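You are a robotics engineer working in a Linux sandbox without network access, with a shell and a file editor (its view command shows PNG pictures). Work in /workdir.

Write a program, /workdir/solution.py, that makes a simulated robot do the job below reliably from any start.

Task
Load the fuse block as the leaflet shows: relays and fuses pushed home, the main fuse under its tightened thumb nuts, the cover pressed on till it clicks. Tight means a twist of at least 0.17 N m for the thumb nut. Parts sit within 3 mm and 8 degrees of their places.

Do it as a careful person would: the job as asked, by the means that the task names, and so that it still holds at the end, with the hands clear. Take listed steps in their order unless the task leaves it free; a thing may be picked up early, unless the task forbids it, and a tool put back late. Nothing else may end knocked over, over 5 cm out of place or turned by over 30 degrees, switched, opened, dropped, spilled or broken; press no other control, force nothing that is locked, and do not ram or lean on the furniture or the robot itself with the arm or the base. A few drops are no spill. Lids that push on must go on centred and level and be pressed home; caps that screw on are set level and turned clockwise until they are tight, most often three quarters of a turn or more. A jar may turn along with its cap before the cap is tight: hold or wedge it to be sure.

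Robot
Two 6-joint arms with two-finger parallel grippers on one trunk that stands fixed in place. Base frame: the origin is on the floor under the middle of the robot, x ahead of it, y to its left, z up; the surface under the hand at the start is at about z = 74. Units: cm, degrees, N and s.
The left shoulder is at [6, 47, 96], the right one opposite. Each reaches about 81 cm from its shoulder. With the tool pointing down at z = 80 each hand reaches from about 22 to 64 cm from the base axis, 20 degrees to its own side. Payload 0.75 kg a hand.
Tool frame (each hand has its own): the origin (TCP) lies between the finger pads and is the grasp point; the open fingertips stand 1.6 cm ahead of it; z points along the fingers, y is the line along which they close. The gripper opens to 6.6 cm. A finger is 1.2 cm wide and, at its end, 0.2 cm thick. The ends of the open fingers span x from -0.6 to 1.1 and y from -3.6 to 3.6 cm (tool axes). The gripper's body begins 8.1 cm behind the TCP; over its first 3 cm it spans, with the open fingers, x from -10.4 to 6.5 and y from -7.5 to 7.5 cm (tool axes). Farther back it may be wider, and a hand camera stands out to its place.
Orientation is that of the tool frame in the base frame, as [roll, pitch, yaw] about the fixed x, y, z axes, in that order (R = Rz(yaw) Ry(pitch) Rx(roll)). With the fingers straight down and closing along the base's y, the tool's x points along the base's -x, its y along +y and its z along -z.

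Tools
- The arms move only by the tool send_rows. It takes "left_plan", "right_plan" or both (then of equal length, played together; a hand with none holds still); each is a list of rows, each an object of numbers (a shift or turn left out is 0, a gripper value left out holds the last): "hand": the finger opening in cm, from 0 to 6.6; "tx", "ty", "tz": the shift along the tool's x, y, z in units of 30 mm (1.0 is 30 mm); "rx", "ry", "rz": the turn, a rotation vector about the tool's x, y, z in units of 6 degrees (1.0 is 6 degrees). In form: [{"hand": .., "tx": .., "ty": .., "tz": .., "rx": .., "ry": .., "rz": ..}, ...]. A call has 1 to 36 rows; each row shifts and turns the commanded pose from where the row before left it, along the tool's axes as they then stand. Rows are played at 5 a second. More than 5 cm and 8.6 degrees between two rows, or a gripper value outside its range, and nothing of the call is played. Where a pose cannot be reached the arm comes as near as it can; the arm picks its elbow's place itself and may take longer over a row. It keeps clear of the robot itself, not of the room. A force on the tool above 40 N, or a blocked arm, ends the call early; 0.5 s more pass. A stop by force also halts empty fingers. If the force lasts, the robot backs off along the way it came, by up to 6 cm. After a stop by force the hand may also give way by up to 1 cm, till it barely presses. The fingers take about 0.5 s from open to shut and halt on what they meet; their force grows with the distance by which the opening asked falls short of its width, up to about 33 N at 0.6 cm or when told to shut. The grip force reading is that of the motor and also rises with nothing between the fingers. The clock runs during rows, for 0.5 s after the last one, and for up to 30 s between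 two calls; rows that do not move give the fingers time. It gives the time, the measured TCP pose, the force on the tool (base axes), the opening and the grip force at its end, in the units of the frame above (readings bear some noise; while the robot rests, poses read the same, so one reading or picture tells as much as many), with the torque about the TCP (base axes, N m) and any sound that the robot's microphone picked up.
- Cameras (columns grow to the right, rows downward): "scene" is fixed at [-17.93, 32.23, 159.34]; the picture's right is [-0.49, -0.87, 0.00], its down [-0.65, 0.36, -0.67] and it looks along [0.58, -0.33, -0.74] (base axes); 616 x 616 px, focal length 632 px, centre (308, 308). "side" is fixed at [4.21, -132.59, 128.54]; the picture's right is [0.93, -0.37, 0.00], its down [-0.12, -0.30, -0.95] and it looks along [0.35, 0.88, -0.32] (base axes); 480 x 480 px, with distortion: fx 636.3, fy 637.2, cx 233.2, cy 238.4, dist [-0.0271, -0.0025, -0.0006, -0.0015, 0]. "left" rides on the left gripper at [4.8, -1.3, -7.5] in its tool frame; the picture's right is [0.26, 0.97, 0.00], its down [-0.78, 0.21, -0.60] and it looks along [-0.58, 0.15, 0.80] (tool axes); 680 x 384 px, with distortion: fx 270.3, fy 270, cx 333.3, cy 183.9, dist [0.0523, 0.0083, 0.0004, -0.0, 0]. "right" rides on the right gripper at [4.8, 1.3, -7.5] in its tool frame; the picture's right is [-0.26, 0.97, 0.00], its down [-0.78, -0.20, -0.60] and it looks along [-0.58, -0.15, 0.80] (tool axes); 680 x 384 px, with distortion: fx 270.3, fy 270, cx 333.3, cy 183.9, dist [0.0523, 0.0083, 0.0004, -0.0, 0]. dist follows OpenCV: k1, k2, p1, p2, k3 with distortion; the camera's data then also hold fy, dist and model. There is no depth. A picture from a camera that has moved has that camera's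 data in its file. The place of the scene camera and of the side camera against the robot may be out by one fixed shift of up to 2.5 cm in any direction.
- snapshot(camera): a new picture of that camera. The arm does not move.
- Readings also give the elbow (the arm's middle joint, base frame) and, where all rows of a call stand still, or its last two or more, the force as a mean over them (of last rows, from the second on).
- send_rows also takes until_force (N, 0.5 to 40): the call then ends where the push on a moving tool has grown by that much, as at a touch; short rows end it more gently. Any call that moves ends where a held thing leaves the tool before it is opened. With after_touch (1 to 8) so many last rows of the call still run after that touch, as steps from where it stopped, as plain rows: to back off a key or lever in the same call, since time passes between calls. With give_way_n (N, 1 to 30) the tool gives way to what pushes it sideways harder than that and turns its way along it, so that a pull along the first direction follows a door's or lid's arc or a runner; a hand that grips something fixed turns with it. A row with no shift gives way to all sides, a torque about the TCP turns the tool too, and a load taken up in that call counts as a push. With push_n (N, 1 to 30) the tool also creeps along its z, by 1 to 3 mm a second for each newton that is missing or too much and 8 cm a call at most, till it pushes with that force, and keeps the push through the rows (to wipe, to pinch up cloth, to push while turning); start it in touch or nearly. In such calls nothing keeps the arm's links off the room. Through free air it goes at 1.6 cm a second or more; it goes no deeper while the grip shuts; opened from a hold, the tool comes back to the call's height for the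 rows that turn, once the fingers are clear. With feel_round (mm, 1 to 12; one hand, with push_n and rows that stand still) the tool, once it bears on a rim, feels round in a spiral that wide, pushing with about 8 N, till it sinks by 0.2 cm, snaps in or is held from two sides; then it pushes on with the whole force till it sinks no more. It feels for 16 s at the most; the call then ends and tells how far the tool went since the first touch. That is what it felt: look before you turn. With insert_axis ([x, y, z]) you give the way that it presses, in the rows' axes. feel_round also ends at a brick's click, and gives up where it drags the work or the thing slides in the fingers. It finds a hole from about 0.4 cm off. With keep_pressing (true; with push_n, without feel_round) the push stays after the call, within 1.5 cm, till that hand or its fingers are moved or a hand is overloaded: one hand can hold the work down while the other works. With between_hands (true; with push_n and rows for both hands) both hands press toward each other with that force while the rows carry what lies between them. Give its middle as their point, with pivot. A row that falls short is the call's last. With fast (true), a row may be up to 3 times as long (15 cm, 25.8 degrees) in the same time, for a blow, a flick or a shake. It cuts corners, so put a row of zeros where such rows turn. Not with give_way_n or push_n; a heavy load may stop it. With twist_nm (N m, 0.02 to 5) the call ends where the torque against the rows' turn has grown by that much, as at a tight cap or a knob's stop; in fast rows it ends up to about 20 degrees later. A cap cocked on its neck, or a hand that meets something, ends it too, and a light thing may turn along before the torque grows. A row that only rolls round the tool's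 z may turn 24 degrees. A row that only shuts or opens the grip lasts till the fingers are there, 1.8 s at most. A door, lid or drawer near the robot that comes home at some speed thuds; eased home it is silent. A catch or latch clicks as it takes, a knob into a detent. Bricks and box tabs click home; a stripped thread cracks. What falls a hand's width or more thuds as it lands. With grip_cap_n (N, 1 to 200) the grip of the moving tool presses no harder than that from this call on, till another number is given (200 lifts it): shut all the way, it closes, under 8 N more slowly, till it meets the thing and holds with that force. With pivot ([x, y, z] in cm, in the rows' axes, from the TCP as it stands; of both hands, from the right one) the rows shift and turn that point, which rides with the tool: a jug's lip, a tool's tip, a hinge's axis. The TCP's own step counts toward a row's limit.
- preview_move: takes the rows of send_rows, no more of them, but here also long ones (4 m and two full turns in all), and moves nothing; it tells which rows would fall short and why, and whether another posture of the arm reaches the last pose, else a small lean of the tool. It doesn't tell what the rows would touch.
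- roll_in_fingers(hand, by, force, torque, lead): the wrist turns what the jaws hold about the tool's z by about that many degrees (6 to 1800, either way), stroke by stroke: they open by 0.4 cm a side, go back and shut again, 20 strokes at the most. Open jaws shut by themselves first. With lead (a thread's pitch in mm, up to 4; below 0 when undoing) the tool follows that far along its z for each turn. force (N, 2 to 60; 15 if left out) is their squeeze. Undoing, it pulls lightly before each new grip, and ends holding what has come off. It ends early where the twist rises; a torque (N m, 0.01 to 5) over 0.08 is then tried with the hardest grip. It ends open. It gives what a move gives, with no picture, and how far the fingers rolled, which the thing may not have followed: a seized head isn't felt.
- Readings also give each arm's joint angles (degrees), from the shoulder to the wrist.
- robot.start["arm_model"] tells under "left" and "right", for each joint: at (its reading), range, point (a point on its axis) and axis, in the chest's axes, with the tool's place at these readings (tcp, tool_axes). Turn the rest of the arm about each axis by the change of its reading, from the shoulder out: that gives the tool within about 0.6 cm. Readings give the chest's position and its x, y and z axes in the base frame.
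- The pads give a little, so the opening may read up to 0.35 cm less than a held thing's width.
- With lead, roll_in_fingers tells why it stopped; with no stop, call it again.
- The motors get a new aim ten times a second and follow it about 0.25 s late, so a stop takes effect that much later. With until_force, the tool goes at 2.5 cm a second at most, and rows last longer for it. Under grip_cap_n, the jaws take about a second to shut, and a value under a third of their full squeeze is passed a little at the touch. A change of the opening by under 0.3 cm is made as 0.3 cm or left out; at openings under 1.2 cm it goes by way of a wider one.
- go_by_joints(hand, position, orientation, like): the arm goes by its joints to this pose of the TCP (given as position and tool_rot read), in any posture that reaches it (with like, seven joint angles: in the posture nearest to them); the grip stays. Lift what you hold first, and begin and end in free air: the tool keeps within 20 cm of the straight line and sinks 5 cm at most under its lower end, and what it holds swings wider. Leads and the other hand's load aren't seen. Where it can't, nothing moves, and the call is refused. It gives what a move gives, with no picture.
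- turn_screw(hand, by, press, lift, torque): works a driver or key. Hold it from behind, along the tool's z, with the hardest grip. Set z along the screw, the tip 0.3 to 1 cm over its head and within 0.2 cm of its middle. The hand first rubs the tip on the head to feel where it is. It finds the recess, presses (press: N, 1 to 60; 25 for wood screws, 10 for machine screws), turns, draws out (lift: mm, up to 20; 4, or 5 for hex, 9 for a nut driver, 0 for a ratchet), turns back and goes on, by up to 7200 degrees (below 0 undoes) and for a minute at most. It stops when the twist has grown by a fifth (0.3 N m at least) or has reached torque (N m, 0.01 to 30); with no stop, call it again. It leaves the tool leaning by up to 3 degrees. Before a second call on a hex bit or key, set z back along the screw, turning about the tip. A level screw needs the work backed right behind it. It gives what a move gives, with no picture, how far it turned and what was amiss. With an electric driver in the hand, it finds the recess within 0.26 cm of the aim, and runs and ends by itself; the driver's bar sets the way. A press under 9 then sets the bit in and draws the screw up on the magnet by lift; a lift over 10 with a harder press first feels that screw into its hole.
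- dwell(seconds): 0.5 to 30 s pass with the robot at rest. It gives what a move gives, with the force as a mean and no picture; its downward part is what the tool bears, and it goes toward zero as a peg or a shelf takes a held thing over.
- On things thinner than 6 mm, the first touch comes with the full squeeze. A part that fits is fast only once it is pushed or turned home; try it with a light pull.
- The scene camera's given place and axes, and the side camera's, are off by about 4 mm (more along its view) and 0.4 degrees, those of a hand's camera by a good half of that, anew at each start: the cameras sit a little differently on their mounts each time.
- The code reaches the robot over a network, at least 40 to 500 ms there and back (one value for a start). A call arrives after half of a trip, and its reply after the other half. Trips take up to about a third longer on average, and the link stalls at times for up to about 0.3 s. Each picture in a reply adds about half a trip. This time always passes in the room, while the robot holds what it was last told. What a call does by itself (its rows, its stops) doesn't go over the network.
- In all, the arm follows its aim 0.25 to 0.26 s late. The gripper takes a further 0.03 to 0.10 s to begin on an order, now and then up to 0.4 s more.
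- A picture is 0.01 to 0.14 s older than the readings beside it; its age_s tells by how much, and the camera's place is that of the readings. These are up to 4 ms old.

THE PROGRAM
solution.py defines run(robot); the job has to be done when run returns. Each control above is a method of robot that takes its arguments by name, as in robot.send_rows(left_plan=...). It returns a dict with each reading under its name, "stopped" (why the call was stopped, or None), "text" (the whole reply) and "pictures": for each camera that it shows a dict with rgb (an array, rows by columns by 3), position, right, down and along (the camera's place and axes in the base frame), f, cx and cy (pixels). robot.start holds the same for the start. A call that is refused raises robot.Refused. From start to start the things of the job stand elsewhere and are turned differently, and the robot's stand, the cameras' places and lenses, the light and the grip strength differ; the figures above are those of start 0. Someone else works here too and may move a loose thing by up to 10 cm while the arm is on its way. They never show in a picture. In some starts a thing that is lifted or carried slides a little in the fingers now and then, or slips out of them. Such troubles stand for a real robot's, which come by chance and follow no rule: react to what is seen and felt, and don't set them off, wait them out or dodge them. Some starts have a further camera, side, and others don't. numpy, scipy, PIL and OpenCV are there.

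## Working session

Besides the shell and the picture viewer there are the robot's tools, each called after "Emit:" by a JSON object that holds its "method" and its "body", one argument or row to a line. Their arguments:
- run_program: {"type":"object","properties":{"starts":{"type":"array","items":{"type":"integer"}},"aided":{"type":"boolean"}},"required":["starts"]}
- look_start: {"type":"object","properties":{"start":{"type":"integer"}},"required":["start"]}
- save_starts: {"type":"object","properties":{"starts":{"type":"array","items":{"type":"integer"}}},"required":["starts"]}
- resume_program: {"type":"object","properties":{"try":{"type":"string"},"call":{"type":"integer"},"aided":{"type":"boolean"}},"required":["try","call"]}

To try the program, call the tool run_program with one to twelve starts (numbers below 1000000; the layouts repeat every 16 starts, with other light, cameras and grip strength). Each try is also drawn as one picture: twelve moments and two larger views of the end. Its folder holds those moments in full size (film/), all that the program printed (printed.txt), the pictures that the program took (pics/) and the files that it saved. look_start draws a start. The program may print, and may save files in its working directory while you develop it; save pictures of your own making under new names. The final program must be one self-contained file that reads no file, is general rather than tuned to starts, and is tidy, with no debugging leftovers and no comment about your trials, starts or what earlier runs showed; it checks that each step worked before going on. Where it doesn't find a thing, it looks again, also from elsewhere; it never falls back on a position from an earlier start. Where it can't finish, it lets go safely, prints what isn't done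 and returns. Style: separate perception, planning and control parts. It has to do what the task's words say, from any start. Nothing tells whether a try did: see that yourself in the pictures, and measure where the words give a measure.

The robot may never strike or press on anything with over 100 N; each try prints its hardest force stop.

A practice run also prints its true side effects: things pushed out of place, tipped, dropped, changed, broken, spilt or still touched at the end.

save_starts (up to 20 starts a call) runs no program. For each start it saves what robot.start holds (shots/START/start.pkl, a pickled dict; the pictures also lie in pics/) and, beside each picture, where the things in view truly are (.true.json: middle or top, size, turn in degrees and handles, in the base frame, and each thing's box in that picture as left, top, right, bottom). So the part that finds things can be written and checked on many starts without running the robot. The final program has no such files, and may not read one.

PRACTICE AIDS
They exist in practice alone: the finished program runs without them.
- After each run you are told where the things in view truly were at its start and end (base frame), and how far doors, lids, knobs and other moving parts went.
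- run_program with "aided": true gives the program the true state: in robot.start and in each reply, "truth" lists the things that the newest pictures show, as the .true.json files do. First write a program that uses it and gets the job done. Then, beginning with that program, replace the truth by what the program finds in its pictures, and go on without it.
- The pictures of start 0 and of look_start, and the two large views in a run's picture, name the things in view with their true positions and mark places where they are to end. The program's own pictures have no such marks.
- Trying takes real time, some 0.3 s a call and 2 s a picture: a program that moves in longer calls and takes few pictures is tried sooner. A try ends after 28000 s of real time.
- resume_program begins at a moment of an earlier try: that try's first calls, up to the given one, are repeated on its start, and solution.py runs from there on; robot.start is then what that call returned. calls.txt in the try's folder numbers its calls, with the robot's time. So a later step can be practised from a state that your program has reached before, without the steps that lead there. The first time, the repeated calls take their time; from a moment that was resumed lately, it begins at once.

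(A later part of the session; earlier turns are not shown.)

```bash
cd /workdir && cat src/e_plan.py src/f_arm.py
```

```text
# ======================================================================================
# Planning
# ======================================================================================

SIGN = {"left": 1, "right": -1}


def parked(side):
    return shift(28.0, 42.0 * SIGN[side], 102.0) @ down()


def overlook(side, x, y, z):
    """A tool pose whose camera looks straight down."""
    return shift(x, y, z) @ down(90 * SIGN[side], 30)


def bare_table(side):
    """Tool poses at which there is likely nothing but table behind the fingertips."""
    return [shift(x, y * SIGN[side], 85.0) @ down(0, 20) for x, y in ((31, 2), (32, 9), (44, 56), (29, 20))]


def viewpoints(side):
    """Tool poses from which a hand's camera sees its side of the table, strip by strip."""
    return [overlook(side, x, y * SIGN[side], 96.0) for x, y in
            ((44, 32), (44, 47), (36, 18), (52, 38), (33, 40), (44, 60), (50, 22), (32, 4))]


def grasp_on(kind, side, lean):
    """The tool's pose in a piece's frame, leaning toward the arm's side, with the pads' middle on its axis."""
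    tool = down(90 * SIGN[side], lean)
    middle = carry(tool, (0.215 if kind.period else 0.06, 0.0, 1.6 - kind.depth / 2))
    return shift(0.0, -middle[1], -kind.depth - carry(tool, FINGER[1:3])[:, 2].min()) @ tool


def hovering(tool, height):
    """A pose above a grasp, drawn back so that the camera keeps the piece in view."""
    steep = np.degrees(np.arcsin(tool[2, 0]))
    return shift(z=height) @ tool @ shift(x=max(0.0, height - 2.5) * max(0.0, 15.0 - steep) / 60.0)


def clearance(tool, gap, boxes):
    """How far, up to 1.5 cm, the open fingers stay from boxes given by the middle of their tops."""
    corners = np.vstack(fingers(gap))
    points = carry(tool, np.vstack([corners, (corners[3:6] + corners[6:9]) / 2, (corners[12:15] + corners[15:]) / 2]))
    gaps = [np.maximum(np.c_[np.abs(local[:, :2]) - BOX_HALF, local[:, 2]], 0.0)
            for local in (carry(inv(box), points) for box in boxes)]
    return min([1.5] + [np.linalg.norm(each, axis=1).min() for each in gaps])


def plan_grasp(arm, kind, top, goal, leans, boxes=()):
    """A turn of the piece's frame that leaves it looking the same, and a grasp that reaches both `top` and `goal`."""
    apart = heading(goal) - heading(top)
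    spins = np.arange(0.0, 360.0, kind.period) if kind.period else apart + np.arange(-150.0, 61.0, 15.0)
    for lean in leans:
        grasp = grasp_on(kind, arm.side, lean)

        def cost(spin):
            return abs(wrap(spin - apart)) - 200.0 * clearance(top @ turn("z", spin) @ grasp, kind.width + 1.6, boxes)

        if arm.reaches(goal @ grasp, hovering(goal @ grasp, 6.0)):
            for spin in sorted(spins, key=cost):
                tool = top @ turn("z", spin) @ grasp
                if arm.reaches(tool, hovering(tool, 9.0)):
                    return turn("z", spin), grasp
    return None


def next_offset(missed, spread):
    """Where to try a part next that has stood on its socket at the `missed` offsets."""
    grid = lattice(8, 8) * spread / 2.5

    def near(points, width):
        return np.exp(-0.5 * (np.linalg.norm(grid[:, None] - points, axis=2) / width) ** 2)

    chance = near(np.zeros((1, 2)), spread)[:, 0] * (1 - 0.85 * near(np.reshape(missed, (-1, 2)), 0.06)).prod(1)
    return grid[(near(grid, 0.06) @ chance).argmax()]
# ======================================================================================
# Control
# ======================================================================================


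class Trouble(Exception):
    """A step didn't work out."""


class Chain:
    """The kinematics of one arm, as its readings see it."""

    def __init__(self, model, chest):
        self.real = [k for k, axis in enumerate(model["axis"]) if norm(axis) > 0.5]
        self.rest, self.limits = np.array(model["at"])[self.real], np.array(model["range"])[self.real]
        self.points = carry(chest, np.array(model["point"])[self.real])
        self.axes = np.array([chest[:3, :3] @ model["axis"][k] / norm(model["axis"][k]) for k in self.real])
        self.tool = chest @ frame(Rotation.from_matrix(np.transpose(model["tool_axes"])).as_matrix(), model["tcp"])

    def forward(self, joints):
        """The tool's pose, and its step for a degree of each joint."""
        turns = Rotation.from_rotvec(self.axes * (joints - self.rest)[:, None], degrees=True).as_matrix()
        pose, points, axes = np.eye(4), [], []
        for point, axis, rot in zip(self.points, self.axes, turns):
            points.append(carry(pose, point))
            axes.append(pose[:3, :3] @ axis)
            pose = pose @ frame(rot, point - rot @ point)
        pose = pose @ self.tool
        return pose, np.hstack([np.radians(np.cross(axes, pose[:3, 3] - points)), axes]).T

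    def inverse(self, goal, joints):
        """Joint angles near the given ones for a pose, and how far they fall short of it."""
        weights = np.array([1.0, 1.0, 1.0, 0.3, 0.3, 0.3])
        for _ in range(60):
            pose, slope = self.forward(joints)
            miss, slope = between(pose, goal) * weights, slope * weights[:, None]
            if norm(miss) < 1e-3:
                break
            step = np.linalg.solve(slope.T @ slope + 2e-4 * np.eye(6), slope.T @ miss)
            joints = np.clip(joints + step * min(1.0, 15.0 / np.abs(step).max()), *self.limits.T)
        return joints, norm(miss)


class Arm:
    """One arm. Poses are true ones in the room, but for `read` and `aim`, which the robot deals in.

    The joints are soft and stick, so the aim is put ahead of the goal, joint by joint: by the sag,
    by the lead that overcomes friction, and by what a wanted push winds them up.
    """

    SPRING = np.array([3.8, 3.8, 5.0, 1.2, 1.5, 1.2])    # N m per degree
    BAND = np.array([0.12, 0.88, 0.3, 0.12, 0.16, 0.1])  # degrees of lead that set a joint going
    OPEN = 6.6

    def __init__(self, robot, side, belief):
        self.robot, self.side, self.belief = robot, side, belief
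        start = robot.start
        chest = frame(np.transpose(start["chest axes"]), start["chest position"])
        self.chain = Chain(start["arm_model"][side], chest)
        self.sag = np.array([0.0, -1.15, -0.6, 0.0, 0.0, 0.0])
        self._note(start)
        self.aim = self.looked_from = self.read
        picture = start["pictures"][side]
        axes = Rotation.from_matrix(np.column_stack([picture["right"], picture["down"], picture["along"]]))
        self.mount = inv(self.read) @ frame(axes.as_matrix(), picture["position"])
        belief.reset(side, np.zeros(6), [0.7, 0.7, 0.7, 3.0, 3.0, 3.0])

    @property
    def pose(self):
        return nudged(self.read, self.belief[self.side])

    def _note(self, reply):
        def reading(name):
            return np.array(reply[f"{self.side}_{name}"], float)

        self.reply, self.gap, self.force = reply, float(reading("finger_gap")), reading("force")
        self.read = turn("xyz", reading("tool_rot"))
        self.read[:3, 3] = reading("position")
        self.joints, _ = self.chain.inverse(self.read, reading("joint angles")[self.chain.real])

    def solve(self, goal):
        """Joint angles that truly bring the tool to a pose, and how far they fall short."""
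        return self.chain.inverse(nudged(goal, -self.belief[self.side]), self.joints)

    def reaches(self, *goals):
        """Whether the tool gets to these poses with every joint clear of its limits."""
        for goal in goals:
            joints, short = self.solve(goal)
            if short > 0.05 or np.abs(joints[:, None] - self.chain.limits).min() < 4.0:
                return False
        return True

    def jump(self, goal):
        """Goes through free air by the joints, which also tells exactly where the aim lies."""
        angles = Rotation.from_matrix(goal[:3, :3]).as_euler("xyz", degrees=True)
        self._note(self.robot.go_by_joints(hand=self.side, position=goal[:3, 3].tolist(), orientation=angles.tolist(),
                                           like=self.reply[f"{self.side}_joint angles"]))
        self.aim = goal

    def _send(self, legs, still=1, gap=None, **options):
        """Leads the aim along (pose, cm per row) legs."""
        rows, aim = [], self.aim
        for goal, pace in legs:
            step = between(aim, goal)
            count = int(max(1, np.ceil(norm(step[:3]) / pace), np.ceil(norm(step[3:]) / min(8.0, 2.0 + 2.0 * pace))))
            for pose in [nudged(aim, step * k / count) for k in range(1, count + 1)]:
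                row = to_step(inv(aim) @ pose) / (3, 3, 3, 6, 6, 6)
                rows.append((dict(zip(("tx", "ty", "tz", "rx", "ry", "rz"), row.tolist())), pose))
                aim = pose
        rows += [({}, aim) for _ in range(still)]
        if gap is not None:
            rows[0][0]["hand"] = float(np.clip(gap, 0.0, self.OPEN))
        for first in range(0, len(rows), 36):
            batch = rows[first:first + 36]
            self._note(self.robot.send_rows(**{f"{self.side}_plan": [row for row, _ in batch]}, **options))
            self.aim = batch[-1][1]
            if self.reply["stopped"]:
                self.aim, self.sag = self.read, np.zeros(6)
            #D trace('send', side=self.side, aim=self.aim, read=self.read, pose=self.pose, force=self.force, gap=self.gap, rows=len(batch), plan=[row for row, _ in batch], sag=self.sag.copy(), text=self.reply['text'], stopped=self.reply['stopped'])
            if any("out of reach" in key for key in self.reply):
                self.aim = self.read
                raise Trouble(f"the {self.side} hand can't reach so far")
            if self.reply["stopped"]:
                return False
        return True

    def move(self, goal, pace=0.3, push=None, gap=None):
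        """One step toward a pose; with `push` the tool bears down on something with that force (N)."""
        before, (want, short) = self.joints, self.solve(goal)
        if short > 0.05:
            raise Trouble(f"the {self.side} hand can't reach so far")
        way = np.clip((want - before) / 0.04, -1.0, 1.0)
        lead = self.sag + self.BAND * way
        if push is not None:
            lead = lead + np.degrees(self.chain.forward(want)[1][2] * -push) / 100 / self.SPRING
        legs = [(self.chain.forward(want + lead)[0], pace)]
        if norm(between(self.pose, goal)[:3]) > pace:
            legs.insert(0, (self.chain.forward(before + lead)[0], 4.0))
        else:
            legs = [(legs[0][0], 4.0)]
        free = self._send(legs, gap=gap)
        if free and push is None:
            moved = self.joints - before
            way = np.where(np.abs(moved) > np.maximum(0.06, 0.4 * self.BAND), np.sign(moved), way)
            self.sag += 0.5 * (want + lead - self.joints - self.BAND * way - self.sag)
        #D trace('move', side=self.side, goal=goal, miss=between(goal, self.pose), push=push, dq=self.joints - want, way=way)
        return free

    def travel(self, goal, gap=None, height=87.0):
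        """Goes up to a height that clears the things on the table, across, and down to a pose."""
        if self.pose[2, 3] < height - 0.5:
            self.move(shift(z=height - self.pose[2, 3]) @ self.pose, 1.5)
        if goal[2, 3] < height - 0.5:
            self.move(shift(z=height - goal[2, 3]) @ goal, 3.0, gap=gap)
        self.move(goal, 3.0 if goal[2, 3] > height - 0.5 else 1.0, gap=gap)

    def settle(self, goal, within, pace=0.3, tries=4):
        """Steps toward a pose till the tool is that near it across."""
        for _ in range(tries):
            self.move(goal, pace)
            if norm(between(self.pose, goal)[:2]) < within:
                return

    def grip(self, gap, **options):
        self._send([], still=4, gap=gap, **options)

    def roll(self, by, still=1):
        """Rolls the wrist alone, clockwise; gives the twist that it then bears (N m)."""
        self._send([(self.aim @ turn("z", by), 4.0)], still=still)
        return float(self.reply[f"{self.side}_moment"][2])

    def look(self):
        """A picture from the hand's camera; the reading error may have drifted with the posture."""
        step = between(self.looked_from, self.read)
        far, round_by = min(norm(step[:3]), 40.0), min(norm(step[3:]), 60.0)
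        self.belief.loosen(self.side, np.repeat([0.01 + 0.015 * far + 0.005 * round_by,
                                                 0.03 + 0.03 * far + 0.015 * round_by], 3))
        self.looked_from = self.read
        picture = self.robot.snapshot(camera=self.side)["pictures"][self.side]
        #D trace('look', gap=self.gap, side=self.side, pic=picture, read=self.read, mount=self.mount, mean=self.belief.mean.copy(), cov=self.belief.cov.copy(), spans=dict(self.belief.spans))
        shot = Shot(picture, self.side, self.read, self.mount)
        for finger in fingers(self.gap):
            shot.hide(carry(inv(self.mount), finger))
        return shot
```

```bash
cd /workdir && cat src/g_job.py exp/trace.py exp/r1.py exp/c1.py build.py; cat dev/an.py dev/says.py dev/mv.py dev/sd.py
```

```text
class Hand:
    """An arm with the piece that it holds; `held` is the pose of the piece's top in the tool's frame."""

    def __init__(self, arm):
        self.arm, self.kind, self.held = arm, None, None

    @property
    def top(self):
        return self.arm.pose @ self.held

    def tool_for(self, top):
        return top @ inv(self.held)

    def check(self, shot, slack=(0.05, 0.1, 0.1, 0.3, 0.3, 1.0)):
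        """Measures the piece in the fingers anew."""
        slack = np.multiply(slack, (1, 1, 1, 1, 1, 1 if self.kind.period else 0.01))
        seen = find_piece(shot, self.kind, inv(self.arm.mount) @ self.held, slack)
        if seen is not None:
            self.held = self.arm.mount @ seen
        return seen is not None


class Job:
    """The steps of the leaflet."""

    def __init__(self, robot):
        self.belief = Belief()
        self.left, self.right = (Hand(Arm(robot, side, self.belief)) for side in ("left", "right"))
        self.block, self.tray, self.cover = Block(self.belief), Tray(self.belief), Loose(self.belief, COVER)
        self.boxes = []

    def get_ready(self):
        """Finds where each camera sits on its hand, and the block."""
        for arm in (self.right.arm, self.left.arm):
            arm.jump(parked(arm.side))
        for arm in (self.right.arm, self.left.arm):
            found = [(2.0, arm.mount)]
            for view in bare_table(arm.side):
                arm.travel(view)
                found.append(find_mount(arm.look(), arm.gap))
                if found[-1][0] > 6.0:
                    break
            arm.mount = max(found, key=lambda entry: entry[0])[1]
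            #D say('mount', arm.side, arm.mount[:3, 3], len(found) - 1)
            if arm is self.right.arm:
                arm.travel(parked(arm.side))
        self.seek(arm, self.block, [overlook("left", x, y, 92.0) for x, y in ((46, 3), (44, 10), (40, -3))])

    def seek(self, arm, thing, views=None):
        for view in views or viewpoints(arm.side):
            if arm.reaches(view):
                arm.travel(view, gap=arm.OPEN)
                shot = arm.look()
                if thing is not self.block:
                    shot.hide(carry(self.block.seen(shot), cuboid(7.5, 10.5, 0.0, 2.8)))
                if thing.find(shot, view[:2, 3] - (0, 5 * SIGN[arm.side]), 22.0):
                    #D say('found', thing.name, self.belief[thing.name], 'from', view[:3, 3])
                    return
        raise Trouble(f"the {thing.name} is nowhere to be seen")

    def close_in(self, arm, thing, spot, kind, goal, leans):
        """Brings the open fingers round a piece; gives its pose on the thing and the grasp, or None if it is gone."""
        def planned():
            plan = plan_grasp(arm, kind, thing.pose @ spot, goal, leans, [box.pose for box in self.boxes])
            if plan is None:
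                raise Trouble(f"the {kind.name} is out of reach")
            return spot @ plan[0], plan[1]

        arm.travel(hovering(thing.pose @ np.matmul(*planned()), 9.0), gap=kind.width + 1.6)
        shot = arm.look()
        if thing is not self.tray:
            ok = self.block.regain(shot)
            #D say('  block from the pick', ok, self.belief[arm.side])
        if not thing.find(shot, thing.pose[:2, 3], 3.0):
            return None
        spot, grasp = planned()
        for height, pace in ((5.0, 0.8), (2.4, 0.5), (0.0, 0.3)):
            arm.settle(hovering(thing.pose @ spot @ grasp, height), 0.5 if height > 3 else 0.25, pace, tries=2)
            if not thing.track(arm.look()):
                return None
        return spot, grasp

    def take(self, hand, thing, spot, kind, goal, leans):
        """Picks up the piece at `spot` on a thing, with a grasp that also reaches the goal."""
        arm = hand.arm
        for _ in range(5):
            found = thing.name in self.belief.spans and self.close_in(arm, thing, spot, kind, goal, leans)
            if found:
                break
            #D say('lost', thing.name)
            self.seek(arm, thing)
        else:
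            raise Trouble(f"the {kind.name} can't be reached")
        spot, grasp = found
        arm.grip(0.0)
        self.belief.loosen(thing.name, (0.05, 0.05, 0.2))
        thing.track(arm.look())
        off = to_step(grasp @ inv(arm.pose) @ thing.pose @ spot)
        #D say('take', kind.name, 'gap', arm.gap, 'off', off, 'lean', np.degrees(np.arcsin(grasp[2, 0])))
        hand.kind, hand.held = kind, inv(grasp) @ from_step(off * (0, 1, 1, 1, 0, 0))
        arm.move(shift(z=2.5) @ arm.pose, 0.4)
        arm.move(shift(z=4.0) @ arm.pose, 1.5)
        if abs(arm.gap - kind.width) > 0.35 or not hand.check(arm.look(), (0.1, 0.15, 0.15, 0.4, 0.5, 1.5)):
            raise Trouble(f"the {kind.name} isn't in the hand")

    def offset(self, hand, place):
        """Looks, and tells how the held piece's foot lies to where it belongs."""
        shot = hand.arm.look()
        tracked = self.block.sight(shot)
        seen = hand.check(shot)
        foot = shift(z=-place.kind.height)
        off = to_step(inv(self.block.pose @ place.top @ foot) @ hand.top @ foot)
        #D say('  ', _sys._getframe(1).f_code.co_name, int(tracked), int(seen), off, 'F', hand.arm.force[2], 'stop' * bool(hand.arm.reply['stopped']), sounds(hand.arm))
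        return off

    def over(self, hand, place, height, offset=(0.0, 0.0)):
        """The tool pose that holds the piece at a height over its home."""
        return hand.tool_for(self.block.pose @ place.top @ shift(*offset, height))

    def bring(self, hand, place):
        """Carries the held piece to a little above its place."""
        arm = hand.arm
        arm.travel(hovering(self.over(hand, place, 0.0), place.travel + 4.5), height=83.5 + max(3.5, place.kind.height))
        self.block.regain(arm.look())
        arm.move(self.over(hand, place, place.travel + 1.8), 0.5)
        self.offset(hand, place)

    def line_up(self, hand, place, offset=(0.0, 0.0)):
        """Lowers the held piece, looking as it goes, till it is about to touch."""
        for height, within in ((0.7, 0.3), (0.25, 0.06)):
            hand.arm.settle(self.over(hand, place, place.travel + height, offset), within, 0.25)
            self.offset(hand, place)
        hand.arm.settle(self.over(hand, place, place.travel + 0.15, offset), 0.04, 0.1)

    def enter(self, hand, place, push=4.0):
        """Sets the held piece into its place, trying round about till it sinks in."""
        arm, lip, missed = hand.arm, place.travel, []
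        self.bring(hand, place)
        for _ in range(12):
            offset = next_offset(missed, 0.08)
            self.line_up(hand, place, offset)
            arm.move(self.over(hand, place, lip - 0.25, offset), 0.1, push=0.0)
            arm.move(self.over(hand, place, lip - 0.5, offset), 0.1, push=push)
            off = self.offset(hand, place)
            if off[2] < lip - 0.25:
                return
            missed.append(off[:2])
            arm.move(shift(z=0.5) @ arm.pose, 0.3, push=0.0)
        raise Trouble(f"the {place.kind.name} doesn't go into {place.name}")

    def press(self, hand, place, forces=(10.0, 17.0, 23.0, 28.0, 32.0, 35.0)):
        """Pushes ever harder till the piece is home, and once more."""
        home = False
        for force in forces:
            hand.arm.move(self.over(hand, place, -0.05), 0.2, push=force)
            was, home = home, self.offset(hand, place)[2] < 0.18
            if was and home:
                break
        hand.arm.move(hand.arm.pose, push=0.0)
        return home

    def let_go(self, hand):
        arm = hand.arm
        arm.grip(hand.kind.width + 1.0)
        hand.kind = hand.held = None
        arm.move(shift(z=2.5) @ arm.pose, 0.4)
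        arm.move(shift(z=2.5) @ arm.pose, 1.0)

    def inspect(self, arm, place, height=0.0, slack=(0.3, 0.3, 0.6, 1.0, 1.0, 3.0)):
        """How a piece, expected at a height over its home, lies to that home; None if it isn't there."""
        shot = arm.look()
        tracked = self.block.sight(shot)
        home = self.block.seen(shot) @ place.top
        seen = find_piece(shot, place.kind, home @ shift(z=height), np.array(slack))
        #D say('  inspect', place.name, int(tracked), None if seen is None else to_step(inv(home) @ seen))
        return None if seen is None else to_step(inv(home) @ seen)

    def set_down(self, hand, top):
        """Stands the held piece on the table."""
        arm = hand.arm
        arm.travel(hovering(hand.tool_for(top), 3.0))
        self.block.regain(arm.look())
        arm.settle(hand.tool_for(shift(z=0.6) @ top), 0.2)
        for _ in range(8):
            height = hand.top[2, 3]
            arm.move(hand.tool_for(shift(z=height - top[2, 3] - 0.3) @ top), 0.1, push=1.0)
            #D say('  down', hand.top[2, 3] - top[2, 3], arm.force[2])
            if hand.top[2, 3] > height - 0.08 and height < top[2, 3] + 0.4:
                break
        loose = Loose(self.belief, hand.kind)
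        loose.expect(hand.top)
        self.let_go(hand)
        return loose

    def plug(self, socket):
        """Moves a part from the tray into its socket; by way of the table if the left hand can't reach that."""
        kind, hand, leans = socket.kind, self.left, (30.0, 35.0, 40.0)
        hole = next(hole for hole in self.tray.filled if hole.kind is kind)
        seat, stop = self.block.pose @ socket.top, level(32.0, 0.0, 0.0, TABLE_Z + kind.height)
        direct = plan_grasp(hand.arm, kind, stop, seat, leans) is not None
        #D say('PLUG', socket.name, direct)
        self.take(hand, self.tray, hole.top, kind, seat if direct else stop, leans)
        self.tray.filled.remove(hole)
        if not direct:
            loose = self.set_down(hand, stop)
            hand.arm.travel(parked("left"))
            hand = self.right
            hand.arm.travel(overlook("right", 42.0, -10.0, 92.0))
            self.block.regain(hand.arm.look())
            self.take(hand, loose, np.eye(4), kind, seat, leans)
        self.enter(hand, socket)
        self.press(hand, socket)
        self.let_go(hand)
        self.inspect(hand.arm, socket)
        self.block.filled.append(socket)
        if not direct:
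            hand.arm.travel(parked("right"))

    def place_main_fuse(self):
        hand = self.right
        self.take(hand, Loose(self.belief, MAIN_FUSE), np.eye(4), MAIN_FUSE, self.block.pose @ MAIN_SEAT.top,
                  (0.0, -10.0, -20.0, 10.0, 20.0))
        self.enter(hand, MAIN_SEAT)
        hand.arm.move(self.over(hand, MAIN_SEAT, -0.1), 0.2, push=2.0)
        self.offset(hand, MAIN_SEAT)
        hand.arm.move(hand.arm.pose, push=0.0)
        self.let_go(hand)
        self.inspect(hand.arm, MAIN_SEAT)

    def start_nut(self, stud):
        """Fetches a nut, stands it on a stud and turns it into the thread."""
        hand, arm = self.right, self.right.arm
        nut = Loose(self.belief, NUT)
        self.seek(arm, nut)
        self.take(hand, nut, np.eye(4), NUT, self.block.pose @ stud.top, (0.0,))
        self.enter(hand, stud, 2.0)
        twists = [arm.roll(20.0) for _ in range(8)]
        #D say('  engage', np.array(twists), arm.gap)
        arm.move(arm.pose, push=0.0)
        arm.grip(NUT.width + 0.9)
        hand.kind = hand.held = None
        arm.roll(-160.0)

    def stroke(self, stud, tips, swing, step, limit):
        """Grips the nut and turns it till the twist passes a limit, by twice `swing` at most; gives the twists."""
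        arm, twists = self.right.arm, []
        tool = self.block.pose @ shift(stud.x, stud.y, tips + 1.6) @ down(swing) @ shift(x=-0.05)
        for _ in range(4):
            if np.abs(between(arm.pose, tool) / (0.15, 0.15, 0.12, 2.0, 2.0, 4.0)).max() > 1.0:
                arm.move(tool)
        #D at = (inv(arm.pose) @ tool)[:3, 3]; lag = []
        arm.grip(0.0)
        while len(twists) * step < 2 * swing and max(twists, default=0.0) < limit and arm.gap > NUT.width - 0.25:
            twists.append(arm.roll(step, still=1 if step > 10 else 3))
            #D lag.append(to_step(inv(arm.read) @ arm.aim)[5])
        #D say('  stroke', tips, at, 'gap', arm.gap, np.array(twists), 'lag', np.round(lag, 1), sounds(arm))
        arm.grip(NUT.width + 0.9)
        arm.roll(-step * len(twists))
        return twists

    def tighten(self, stud):
        """Runs a nut down its stud and tightens it."""
        arm, height, idle = self.right.arm, 0.6, [0.05]
        for _ in range(30):
            off = self.inspect(arm, stud, height, (0.05, 0.05, 0.3, 0.1, 0.1, 0.01))
            height = height - 0.04 if off is None else off[2]
            limit = np.median(idle) + 0.12
            twists = self.stroke(stud, 2.35, 60.0, 15.0 if height < 0.2 else 40.0, limit)
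            if max(twists, default=0.0) > limit and height < 0.2 or height < 0.03:
                break
            idle += twists
        for _ in range(20):
            limit = np.median(idle) + 0.24
            if max(self.stroke(stud, 1.75, 20.0, 4.0, limit), default=0.0) > limit:
                break
        self.inspect(arm, stud, 0.0, (0.05, 0.05, 0.3, 0.1, 0.1, 0.01))
        arm.move(shift(z=4.0) @ arm.pose, 0.6)
import pickle as _pickle, traceback as _tb, sys as _sys
LOG=[]
def trace(tag, **k):
    if 'pic' in k:
        p=dict(k['pic']); p['png']=cv2.imencode('.png',np.ascontiguousarray(p.pop('rgb')))[1]; k['pic']=p
    f=_sys._getframe(1); where=[]
    while f and f.f_code.co_name!='run': where.append(f.f_code.co_name); f=f.f_back
    LOG.append(dict(tag=tag, where=where[::-1], **k))
def save(): _pickle.dump(LOG, open('log.pkl','wb'))
def say(*a):
    s=' '.join(np.array2string(np.asarray(x),precision=2,suppress_small=True,floatmode='fixed',sign=' ',max_line_width=200) if isinstance(x,(np.ndarray,float,np.floating)) else str(x) for x in a)
    LOG.append(dict(tag='say',text=s))

def sounds(arm):
    return ' '.join(l[:150] for l in arm.reply['text'].split('\n') if 'sound' in l or 'click' in l or 'heard' in l)

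import types as _types
class Tap:
    def __init__(s, robot, n=0): s._r=robot; s.n=n; s.start=robot.start; s.Refused=robot.Refused; s.clock=0.0
    def __getattr__(s, k):
        f=getattr(s._r,k)
        def call(**kw):
            s.n+=1; r=f(**kw); s.clock=r.get('clock',s.clock); return r
        return call
def _shared(robot):
    m=_types.ModuleType(__name__); m.__dict__.update(globals()); _sys.modules[__name__]=m
    d={'robot':robot}
    for k,v in list(globals().items()):
        for i,x in (enumerate(v) if isinstance(v,(list,tuple)) else v.items() if isinstance(v,dict) else [('',v)]):
            if isinstance(x,(Kind,Place,Shape)) and not k.startswith('_'): d[f'{k}{i}']=x
    return d
def checkpoint(obj, robot, name):
    ids={id(v):k for k,v in _shared(robot).items()}
    with open(f'cp_{name}.pkl','wb') as f:
        p=_pickle.Pickler(f); p.persistent_id=lambda o: ids.get(id(o)); p.dump((robot.n,robot.clock,obj))
    say('CHECKPOINT',name,robot.n,robot.clock)
def revive(robot, path):
    d=_shared(robot)
    u=_pickle.Unpickler(open('/workdir/runs/'+path,'rb')); u.persistent_load=d.get
    robot.n,clock,obj=u.load(); say('REVIVED',robot.n,clock,robot.start['clock']); return obj
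def extra(arm): return ' | '.join(l for l in arm.reply['text'].split('\n') if not l.startswith(('left_','chest','right_elbow','right_joint','right_pos','right_tool','clock')))
def go(robot):
    j=Job(robot); j.get_ready()
    j.left.arm.travel(parked('left')); h=j.right; arm=h.arm
    j.seek(arm,j.cover); j.boxes=[j.block,j.cover]
    j.place_main_fuse(); checkpoint(j,robot,'fuse')
    for k,stud in enumerate(STUDS):
        j.start_nut(stud); checkpoint(j,robot,f'start{k}')
        j.tighten(stud); checkpoint(j,robot,f'tight{k}')
    j.boxes=[]
    j.take(h,j.cover,np.eye(4),COVER,j.block.pose@LEDGE.top,(15.,25.,35.))
    j.bring(h,LEDGE); checkpoint(j,robot,'cover')
def run(robot):
    try: go(Tap(robot))
    finally: save()
def go(robot):
    j=Job(robot); j.get_ready()
    j.left.arm.travel(parked('left')); h=j.right; arm=h.arm
    j.take(h,j.cover,np.eye(4),COVER,j.block.pose@LEDGE.top,(15.,25.,35.))
    say('err',j.belief['right'])
    j.bring(h,LEDGE); checkpoint(j,robot,'cover')
    for z in (2.4,2.0,1.7,1.4,1.1,0.8,0.5,0.2,-0.1):
        arm.settle(j.over(h,LEDGE,z),0.08,0.2,tries=1 if z<1.5 else 3); say('to',z); off=j.offset(h,LEDGE)
        if off[2]>z+0.5: break
    checkpoint(j,robot,'touch')
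    for f in (4,8,12,16,20,24,28):
        arm.move(j.over(h,LEDGE,off[2]-0.2),0.2,push=f); say('push',f); off=j.offset(h,LEDGE)
    arm.move(arm.pose,push=0.); j.let_go(h); j.inspect(arm,LEDGE,off[2])
    arm.travel(overlook('right',46,-8,94)); j.inspect(arm,LEDGE,off[2])
def run(robot):
    try: go(Tap(robot))
    finally: save()
import sys,glob,re
args=sys.argv[1:]; final=args==['final']
parts=[open(f).read().strip('\n') for f in sorted(glob.glob('/workdir/src/*.py'))]
if not final: parts+=[open(f).read().strip('\n') for f in ['/workdir/exp/trace.py']+args]
text='\n\n\n'.join(parts)+'\n'
text=re.sub(r'^ *#D .*\n','',text,flags=re.M) if final else re.sub(r'^( *)#D ',r'\1',text,flags=re.M)
open('/workdir/solution.py','w').write(text)
import glob,sys,pickle,re,os,time
sys.path.insert(0,'/workdir/dev')
exec(compile(re.sub(r'^( *)#D ',r'\1','\n\n\n'.join(open(f).read() for f in sorted(glob.glob('/workdir/src/*.py'))),flags=re.M),'src','exec'))
exec(open('/workdir/exp/trace.py').read())
from viz import sheet
np.set_printoptions(precision=2,suppress=True,linewidth=220,sign=' ',floatmode='fixed')
def load(run):
    L=pickle.load(open(f'/workdir/runs/{run}/log.pkl','rb'))
    if isinstance(L,dict): return L
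    for l in L:
        if 'pic' in l and 'png' in l['pic']: l['pic']=Lazy(l['pic'])
    return L
class Lazy(dict):
    def __missing__(s,k):
        if k=='rgb': return cv2.imdecode(s['png'],1)
        raise KeyError(k)
def last(n=None):
    R=sorted(os.listdir('/workdir/runs')); n=n or R[-1][:3]
    return [r for r in R if r.startswith(f'{int(n):03d}')]
def restore(l):
    b=Belief(); b.mean,b.cov,b.spans=l['mean'].copy(),l['cov'].copy(),dict(l['spans'])
    shot=Shot(l['pic'],l['side'],l['read'],l['mount'])
    for f in fingers(l.get('gap',6.6)): shot.hide(carry(inv(l['mount']),f))
    return b,shot
def looks(run,pat): return [l for l in load(run) if l['tag']=='look' and re.fullmatch(pat,l.get('what') or '/'.join(l['where'][:-1]))]
exec(open('/workdir/dev/an.py').read())
L=load(sys.argv[1]); pat=sys.argv[2] if len(sys.argv)>2 else ''
for l in L:
    if l['tag']=='say' and re.search(pat,l['text']): print(re.sub(r' +',' ',l['text']))
exec(open('/workdir/dev/an.py').read())
# usage: mv.py run from_regex count [skip]
L=load(sys.argv[1]); i0=[i for i,l in enumerate(L) if l['tag']=='say' and re.search(sys.argv[2],l['text'])][int(sys.argv[4]) if len(sys.argv)>4 else 0]
n=0
for l in L[i0:]:
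    if l['tag']=='send': s=l
    if l['tag']=='move':
        print('   ',l['where'][-2][:8].ljust(8),'miss',l['miss'][:3],'dq',l['dq'][:5],'way',np.round(l['way'][:5]).astype(int),'sag',s['sag'][:3],'F',np.round(s['force']).astype(int),l['push'] if l['push'] is not None else '', s['rows'], s['stopped'] or ''); n+=1
    if l['tag']=='say': print(re.sub(' +',' ',l['text'])[:110])
    if n>=int(sys.argv[3]): break
exec(open('/workdir/dev/an.py').read())
# usage: sd.py run from_regex count [skip]
class R: pass
r=R(); r.start=pickle.load(open('/workdir/shots/0/start.pkl','rb')); A={s:Arm(r,s,Belief()) for s in SIGN}
L=load(sys.argv[1]); i0=[i for i,l in enumerate(L) if l['tag']=='say' and re.search(sys.argv[2],l['text'])][int(sys.argv[4]) if len(sys.argv)>4 else 0]
n=0
for l in L[i0:]:
    if l['tag']=='send':
        a=A[l['side']]; g=lambda k: np.array(eval(re.search(l['side']+'_'+k+r': (\[.*?\])',l['text']).group(1)))
        q0=g('joint angles')[a.chain.real]; q,_=a.chain.inverse(l['read'],q0); qa,_=a.chain.inverse(l['aim'],q)
        J=a.chain.forward(q)[1]; tau=np.degrees(J[:3].T@l['force'])/100+J[3:].T@g('moment')
        print(l['where'][-2][:6].ljust(6),'q',np.round(q,2),'lead',qa-q,'tau',-tau,'gap',l['gap'],l['rows']); n+=1
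    if l['tag']=='say': print(re.sub(' +',' ',l['text'])[:110])
    if n>=int(sys.argv[3]): break
```

```bash
cd /workdir && python3 dev/says.py 026_start0 | tail -40; python3 dev/mv.py 026_start0 'take cover' 40
```

```text
 block from the pick False [-0.32 0.20 0.59 0.63 -2.63 -0.23]
take cover gap 1.36 off [-0.05 0.07 0.06 0.18 0.25 -0.28] lean 15.00
err [-0.43 0.09 0.07 -0.99 -1.50 0.02]
 bring 1 1 [-0.14 -0.07 2.04 -0.23 0.17 -0.26] F -0.90 
CHECKPOINT cover 34 65.70
to 2.40
 go 1 1 [ 0.04 0.01 2.42 -0.12 0.06 -0.08] F -7.80 
to 2.00
 go 1 1 [-0.13 -0.03 1.63 -0.02 0.14 0.15] F -2.00 
to 1.70
 go 1 1 [ 0.00 0.06 1.72 0.02 0.07 0.01] F -2.40 
to 1.40
 go 1 1 [-0.01 0.05 1.79 -0.09 0.15 0.04] F -1.40 
to 1.10
 go 1 1 [-0.16 0.06 0.70 -0.19 0.53 -0.01] F 3.10 
to 0.80
 go 1 1 [-0.15 0.03 0.65 -0.18 0.13 0.08] F -3.90 
to 0.50
 go 1 0 [-0.14 0.08 0.58 0.02 -0.04 0.04] F 7.10 
to 0.20
 go 1 0 [-0.14 0.09 0.59 0.00 0.06 0.05] F 4.90 
to -0.10
 go 1 0 [-0.09 0.18 0.54 0.41 -0.14 0.02] F 12.30 
CHECKPOINT touch 54 87.90
push 4
 go 1 0 [-0.11 0.17 0.54 0.31 0.03 0.13] F 10.70 
push 8
 go 1 0 [-0.25 0.03 0.47 -0.07 0.42 0.26] F 17.30 heard: snap
push 12
 go 1 0 [-0.24 0.04 0.46 -0.06 0.40 0.26] F 28.90 
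push 16
 go 1 0 [-0.24 0.04 0.46 -0.04 0.31 0.25] F 34.50 
push 20
 go 1 0 [-0.24 0.05 0.46 0.04 0.38 0.26] F 36.30 
push 24
 go 1 0 [-0.27 0.04 0.45 -0.06 0.46 0.30] F 3.30 stop 
push 28
 go 1 0 [-0.25 0.07 0.44 0.24 0.27 0.23] F 3.30 stop 
 inspect block 1 None
 inspect block 1 [-0.12 0.00 -0.09 0.41 0.18 -0.43]
take cover gap 1.36 off [-0.05 0.07 0.06 0.18 0.25 -0.28] lean 15.00
    take     miss [-0.10 -0.01 -0.12] dq [-0.03  0.01  0.27  0.09 -0.23] way [ 0 -1 -1 -1  1] sag [ 0.09 -1.19 -0.16] F [  2   0 -11]  9 
    take     miss [-0.32  0.07  0.06] dq [ 0.02 -0.48  0.64  0.08  0.02] way [ 0 -1 -1 -1  1] sag [ 0.10 -1.20 -0.30] F [  1   1 -10]  5 
err [-0.43 0.09 0.07 -0.99 -1.50 0.02]
    travel   miss [-0.23 -0.01  0.13] dq [ 0.02 -0.53  0.50 -0.15 -0.05] way [ 0 -1 -1 -1  1] sag [ 0.09 -0.95 -0.62] F [ 2  1 -9]  4 
    travel   miss [-0.34  0.21 -0.52] dq [ 0.36  0.39  0.22  0.04 -0.14] way [ 1  1 -1 -1  1] sag [ 0.08 -0.69 -0.87] F [-17 -15  -4]  17 
    bring    miss [-0.16 -0.11 -0.47] dq [-0.01 -0.05  0.99  0.14 -0.61] way [ 0  1 -1 -1  1] sag [-0.10 -0.89 -0.98] F [-13 -11  -1]  8 
 bring 1 1 [-0.14 -0.07 2.04 -0.23 0.17 -0.26] F -0.90 
CHECKPOINT cover 34 65.70
    settle   miss [ 0.05  0.04  0.02] dq [ 0.00  0.23 -0.48 -0.04  0.27] way [-1 -1 -1  1  1] sag [-0.09 -0.86 -1.47] F [-2  0 -8]  4 
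to 2.40
 go 1 1 [ 0.04 0.01 2.42 -0.12 0.06 -0.08] F -7.80 
    settle   miss [ 0.07  0.05  0.18] dq [ 0.01  0.01 -0.34 -0.06  0.18] way [ 0 -1  1  1 -1] sag [-0.10 -0.98 -1.23] F [17 15 -2]  5 
    settle   miss [-0.05 -0.08 -0.38] dq [ 0.01 -0.18  1.08 -0.06 -0.97] way [ 0  0  1  1 -1] sag [-0.10 -0.98 -1.06] F [12 11 -1]  2 
    settle   miss [-0.11 -0.04 -0.38] dq [ 0.01  0.02  0.70  0.15 -0.55] way [ 0  1 -1  1  1] sag [-0.11 -0.89 -1.59] F [-16 -13  -2]  4 
to 2.00
 go 1 1 [-0.13 -0.03 1.63 -0.02 0.14 0.15] F -2.00 
    settle   miss [ 0.02  0.05  0.03] dq [-0.00  0.09 -0.20  0.08  0.08] way [-1  1 -1 -1  1] sag [-0.11 -0.90 -1.95] F [-18 -15  -2]  2 
to 1.70
 go 1 1 [ 0.00 0.06 1.72 0.02 0.07 0.01] F -2.40 
    settle   miss [ 0.00  0.05  0.38] dq [ 0.02  0.10 -0.94  0.00  1.00] way [ 0  0 -1 -1  1] sag [-0.11 -0.94 -1.85] F [ 3  3 -1]  4 
to 1.40
 go 1 1 [-0.01 0.05 1.79 -0.09 0.15 0.04] F -1.40 
    settle   miss [-0.05  0.10 -0.39] dq [ 0.07  0.57 -0.34  0.11  0.01] way [-1  1  1  1 -1] sag [-0.12 -0.99 -1.07] F [ 7  6  3]  6 
to 1.10
 go 1 1 [-0.16 0.06 0.70 -0.19 0.53 -0.01] F 3.10 
    settle   miss [-0.17  0.04 -0.16] dq [ 0.13  0.11  0.08  0.01  0.11] way [ 1 -1  1 -1 -1] sag [-0.15 -1.28 -0.91] F [21 20 -4]  2 
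to 0.80
 go 1 1 [-0.15 0.03 0.65 -0.18 0.13 0.08] F -3.90 
    settle   miss [-0.12  0.08  0.08] dq [ 0.15 -0.22  0.27 -0.04 -0.14] way [-1  1  1  1 -1] sag [-0.34 -1.33 -0.95] F [ 8  6  7]  4 
to 0.50
 go 1 0 [-0.14 0.08 0.58 0.02 -0.04 0.04] F 7.10 
    settle   miss [-0.12  0.11  0.39] dq [ 0.14 -0.24 -0.30  0.01  0.54] way [-1  1 -1  1  1] sag [-0.41 -1.22 -1.08] F [-19 -16   5]  5 
to 0.20
 go 1 0 [-0.14 0.09 0.59 0.00 0.06 0.05] F 4.90 
    settle   miss [-0.10  0.15  0.62] dq [ 0.11 -0.66  0.12  0.19  0.15] way [-1  1  1  1 -1] sag [-0.48 -1.10 -0.93] F [-14 -11  12]  6 
to -0.10
 go 1 0 [-0.09 0.18 0.54 0.41 -0.14 0.02] F 12.30 
CHECKPOINT touch 54 87.90
    go       miss [-0.11  0.13  0.20] dq [ 0.08 -0.23  0.09  0.30 -0.01] way [-1  1 -1 -1  1] sag [-0.54 -0.77 -0.99] F [-19 -16  11] 4 4 
push 4
 go 1 0 [-0.11 0.17 0.54 0.31 0.03 0.13] F 10.70 
    go       miss [-0.17  0.03  0.14] dq [ 0.05  0.02 -0.30  0.22  0.69] way [-1  1 -1 -1  1] sag [-0.54 -0.77 -0.99] F [-19 -16  17] 8 4 
push 8
 go 1 0 [-0.25 0.03 0.47 -0.07 0.42 0.26] F 17.30 heard: snap
    go       miss [-0.19  0.04  0.20] dq [ 0.06 -0.07 -0.25  0.24  0.71] way [-1  1  1 -1 -1] sag [-0.54 -0.77 -0.99] F [-3 -3 29] 12 4 
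push 12
 go 1 0 [-0.24 0.04 0.46 -0.06 0.40 0.26] F 28.90 
    go       miss [-0.18  0.04  0.20] dq [ 0.08 -0.14 -0.12  0.16  0.55] way [-1  1  1 -1 -1] sag [-0.54 -0.77 -0.99] F [  0   0  34] 16 4 
push 16
 go 1 0 [-0.24 0.04 0.46 -0.04 0.31 0.25] F 34.50 
    go       miss [-0.20  0.05  0.21] dq [ 0.04 -0.15 -0.11  0.34  0.56] way [-1  1  1 -1 -1] sag [-0.54 -0.77 -0.99] F [-10  -8  36] 20 4 
push 20
 go 1 0 [-0.24 0.05 0.46 0.04 0.38 0.26] F 36.30 
    go       miss [-0.24  0.06  0.18] dq [ 0.09 -0.09 -0.18  0.29  0.69] way [-1  1  1 -1 -1] sag [ 0.00  0.00  0.00] F [ 8  6  3] 24 4 stopped in row 3 (right hand): the force on the tool passed its limit at 40 N (the readings are from after the stop); the commanded pose is now the measured one
push 24
 go 1 0 [-0.27 0.04 0.45 -0.06 0.46 0.30] F 3.30 stop 
    go       miss [-0.21  0.05  0.18] dq [ 0.04 -0.38  0.43  0.41  0.03] way [-1  1  1 -1 -1] sag [ 0.00  0.00  0.00] F [ 9  8  3] 28 5 stopped in row 4 (right hand): the force on the tool passed its limit at 42 N (the readings are from after the stop); the commanded pose is now the measured one
push 28
 go 1 0 [-0.25 0.07 0.44 0.24 0.27 0.23] F 3.30 stop 
    go       miss [-0.01  0.00  0.00] dq [ 0.01 -0.02  0.04  0.00 -0.02] way [ 0  0  0  0  0] sag [ 0.00  0.00  0.00] F [ 10   8   2] 0.0 2 
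    let_go   miss [-0.17 -0.14 -0.33] dq [ 0.02 -0.26  1.10 -0.01 -0.58] way [ 0 -1 -1 -1  1] sag [ 0.00  0.00  0.00] F [ 4  4 -7]  9 
    let_go   miss [-0.02 -0.05 -0.23] dq [-0.05 -0.00  0.44  0.10 -0.35] way [ 0 -1 -1 -1  1] sag [-0.01  0.13 -0.55] F [ 0  2 -6]  5 
 inspect block 1 None
    travel   miss [ 0.37 -0.23  0.38] dq [-0.37  0.15 -1.06 -0.36  0.95] way [-1 -1  1  1 -1] sag [ 0.01  0.13 -0.77] F [ 17  11   1]  4 
 inspect block 1 [-0.12 0.00 -0.09 0.41 0.18 -0.43]
```

```bash
cd /workdir && python3 dev/sd.py 026_start0 'take cover' 45 | cut -c1-200; ls runs; ls runs/026_start0; tail -30 runs/026_start0/printed.txt
```

```text
take cover gap 1.36 off [-0.05 0.07 0.06 0.18 0.25 -0.28] lean 15.00
move   q [ -5.87  23.40 105.89  19.46  47.43 101.95] lead [ 0.12 -2.08 -0.73 -0.12  0.22  0.42] tau [ 0.27 -4.01 -1.76  0.29  0.55 -0.06] gap 1.36 9
move   q [ -5.85  18.49 104.49  17.84  53.58 104.26] lead [ 0.08 -1.59 -1.24 -0.15  0.09  0.65] tau [-0.23 -4.08 -2.27  0.19  0.31 -0.04] gap 1.36 5
err [-0.43 0.09 0.07 -0.99 -1.50 0.02]
move   q [ -5.83  15.21 102.88  16.71  58.17 106.12] lead [ 0.08 -1.31 -1.42  0.04  0.14  0.37] tau [-0.15 -3.54 -1.71  0.11  0.56 -0.07] gap 1.36 4
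move   q [  41.60   47.62   49.38   12.92   73.29  131.94] lead [-0.16 -0.20 -1.38 -0.07  0.26  0.29] tau [-1.05 -3.64 -6.21  0.10 -4.32 -0.02] gap 1.33 17
move   q [  41.58   50.90   48.30   11.24   73.29  131.09] lead [-0.11  0.04 -2.26 -0.19  0.80  0.13] tau [-0.72 -2.50 -4.70  0.03 -3.68 -0.01] gap 1.33 8
 bring 1 1 [-0.14 -0.07 2.04 -0.23 0.17 -0.26] F -0.90 
CHECKPOINT cover 34 65.70
move   q [  41.50   51.08   47.25   11.29   73.95  131.14] lead [-0.22 -1.97 -1.29  0.16  0.23 -0.21] tau [-0.75 -4.67 -2.74 -0.00 -0.37 -0.04] gap 1.33 4
to 2.40
 go 1 1 [ 0.04 0.01 2.42 -0.12 0.06 -0.08] F -7.80 
move   q [  41.49   51.00   47.89   11.36   73.13  130.91] lead [-0.14 -1.87 -0.58  0.20 -0.14 -0.11] tau [ 0.83  0.80  4.49  0.12  4.06  0.04] gap 1.33 5
move   q [  41.50   50.82   49.30   11.36   71.99  130.69] lead [-0.13 -0.87 -1.83  0.23  0.92  0.07] tau [ 0.47  0.95  3.54 -0.06  2.96  0.00] gap 1.33 2
move   q [  41.49   51.02   48.94   11.57   72.40  130.56] lead [-0.15 -0.03 -2.59  0.05  1.31  0.48] tau [-0.93 -3.04 -5.43  0.24 -3.84  0.04] gap 1.33 4
to 2.00
 go 1 1 [-0.13 -0.03 1.63 -0.02 0.14 0.15] F -2.00 
move   q [  41.47   51.22   48.37   11.53   72.59  130.80] lead [-0.17 -0.11 -2.04 -0.20  0.95  0.36] tau [-1.13 -3.55 -6.22  0.07 -4.42  0.00] gap 1.33 2
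to 1.70
 go 1 1 [ 0.00 0.06 1.72 0.02 0.07 0.01] F -2.40 
move   q [  41.48   51.30   48.06   11.51   72.95  130.86] lead [-0.15 -1.37 -0.60 -0.12 -0.33  0.01] tau [ 0.07 -0.57  0.42  0.05  0.65 -0.04] gap 1.33 4
to 1.40
 go 1 1 [-0.01 0.05 1.79 -0.09 0.15 0.04] F -1.40 
move   q [  41.52   51.91   48.98   11.67   71.51  130.57] lead [-0.25 -0.68 -0.44 -0.03  0.00  0.02] tau [ 0.26  2.69  3.13 -0.11  1.72 -0.02] gap 1.36 6
to 1.10
 go 1 1 [-0.16 0.06 0.70 -0.19 0.53 -0.01] F 3.10 
move   q [  41.60   51.49   49.92   11.51   70.81  130.40] lead [-0.40 -2.26 -0.69 -0.22 -0.10 -0.04] tau [ 0.64  0.70  5.81 -0.40  5.34 -0.09] gap 1.33 2
to 0.80
 go 1 1 [-0.15 0.03 0.65 -0.18 0.13 0.08] F -3.90 
move   q [  41.62   51.33   50.39   11.56   70.21  130.33] lead [-0.61 -0.23 -0.91  0.06  0.09 -0.12] tau [ 0.67  5.01  4.44 -0.03  1.79  0.04] gap 1.33 4
to 0.50
 go 1 0 [-0.14 0.08 0.58 0.02 -0.04 0.04] F 7.10 
move   q [  41.60   51.53   50.01   11.61   70.48  130.33] lead [-0.67 -0.10 -1.08  0.04 -0.51 -0.26] tau [-1.22  0.08 -4.81  0.10 -4.82  0.02] gap 1.33 5
to 0.20
 go 1 0 [-0.14 0.09 0.59 0.00 0.06 0.05] F 4.90 
move   q [  41.56   51.33   50.58   11.83   69.71  130.14] lead [-0.71  0.44 -0.76 -0.17 -0.56 -0.26] tau [-1.36  5.22 -0.70 -0.38 -3.28  0.02] gap 1.33 6
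to -0.10
 go 1 0 [-0.09 0.18 0.54 0.41 -0.14 0.02] F 12.30 
CHECKPOINT touch 54 87.90
move   q [  41.54   51.53   50.16   11.89   70.16  130.05] lead [-0.73  0.97 -1.13 -0.72 -0.08  0.14] tau [-1.30  4.09 -2.25 -0.56 -4.03  0.00] gap 1.33 4
push 4
 go 1 0 [-0.11 0.17 0.54 0.31 0.03 0.13] F 10.70 
move   q [  41.51   51.78   49.75   11.83   70.89  130.09] lead [-0.70  1.35 -0.48 -0.77 -0.71  0.07] tau [-1.11  7.93 -0.20 -0.89 -3.95 -0.04] gap 1.36 4
push 8
 go 1 0 [-0.25 0.03 0.47 -0.07 0.42 0.26] F 17.30 heard: snap
move   q [  41.51   51.76   49.79   11.83   70.87  130.08] lead [-0.72  2.06  0.33 -0.91 -0.99  0.09] tau [-0.09 16.35  7.85 -1.27 -0.48  0.02] gap 1.33 4
push 12
 go 1 0 [-0.24 0.04 0.46 -0.06 0.40 0.26] F 28.90 
move   q [  41.52   51.68   49.93   11.77   70.73  130.09] lead [-0.74  2.76  0.45 -0.96 -0.75  0.06] tau [-0.19 20.19 10.72 -1.32  0.53  0.01] gap 1.33 4
push 16
 go 1 0 [-0.24 0.04 0.46 -0.04 0.31 0.25] F 34.50 
move   q [  41.47   51.69   49.91   11.92   70.76  129.99] lead [-0.70  3.39  0.70 -1.26 -0.69  0.17] tau [-1.13 19.94  8.31 -1.71 -1.75 -0.05] gap 1.33 4
push 20
 go 1 0 [-0.24 0.05 0.46 0.04 0.38 0.26] F 36.30 
move   q [  41.51   51.75   49.82   11.90   70.92  130.05] lead [ 0.00  0.00  0.00  0.00  0.00  0.00] tau [ 0.58  3.52  4.02 -0.26  2.48  0.02] gap 1.33 4
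push 24
 go 1 0 [-0.27 0.04 0.45 -0.06 0.46 0.30] F 3.30 stop 
move   q [  41.48   51.42   50.53   12.04   70.21  129.89] lead [ 0.00  0.00  0.00  0.00  0.00  0.00] tau [ 0.77  3.63  4.39 -0.20  2.74 -0.01] gap 1.33 5
push 28
 go 1 0 [-0.25 0.07 0.44 0.24 0.27 0.23] F 3.30 stop 
move   q [  41.49   51.40   50.58   12.04   70.19  129.90] lead [-0.01  0.02 -0.04 -0.00  0.02 -0.00] tau [ 0.56  2.64  3.74 -0.14  2.26  0.00] gap 1.33 2
grip   q [  41.51   51.39   50.60   11.97   70.10  129.93] lead [-0.02  0.03 -0.06  0.07  0.11 -0.04] tau [ 0.26  1.03  2.17 -0.10  1.53 -0.03] gap 2.45 4
move   q [  41.53   49.79   49.41   11.71   73.06  130.39] lead [-0.02 -0.62 -1.40 -0.10  0.74  0.42] tau [ 0.03 -3.20 -0.64  0.01  1.13 -0.02] gap 2.45 9
move   q [  41.48   48.81   46.91   11.60   76.56  131.06] lead [ 0.04 -0.75 -1.29 -0.21  0.80  0.42] tau [-0.86 -3.32 -1.39 -0.20  0.45 -0.02] gap 2.45 5
 inspect block 1 None
move   q [  35.35   32.64   69.60   25.84   64.04  118.44] lead [ 0.27 -0.90  0.59  0.44 -0.64 -0.59] tau [ 1.93  0.59  4.95 -0.13  3.71  0.03] gap 2.45 4
 inspect block 1 [-0.12 0.00 -0.09 0.41 0.18 -0.43]
002_start5
003_start0
004_start0
005_start1
005_start2
005_start3
005_start4
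005_start5
005_start6
005_start7
005_start8
006_start0
006_start6
007_start0
007_start6
008_start0
009_start0
009_start4
009_start6
010_start6
011_start0
011_start1
011_start10
011_start3
012_start0
012_start12
012_start2
012_start5
013_start0
013_start12
014_start0
015_start0
016_start0
017_start0
018_start0
019_start0
020_start0
021_start0
022_start0
023_start0
023_start1
023_start2
023_start3
024_start0
025_start0
026_start0
calls.txt
cp_cover.pkl
cp_touch.pkl
film
film.png
log.pkl
pics
printed.txt
solution.py
```

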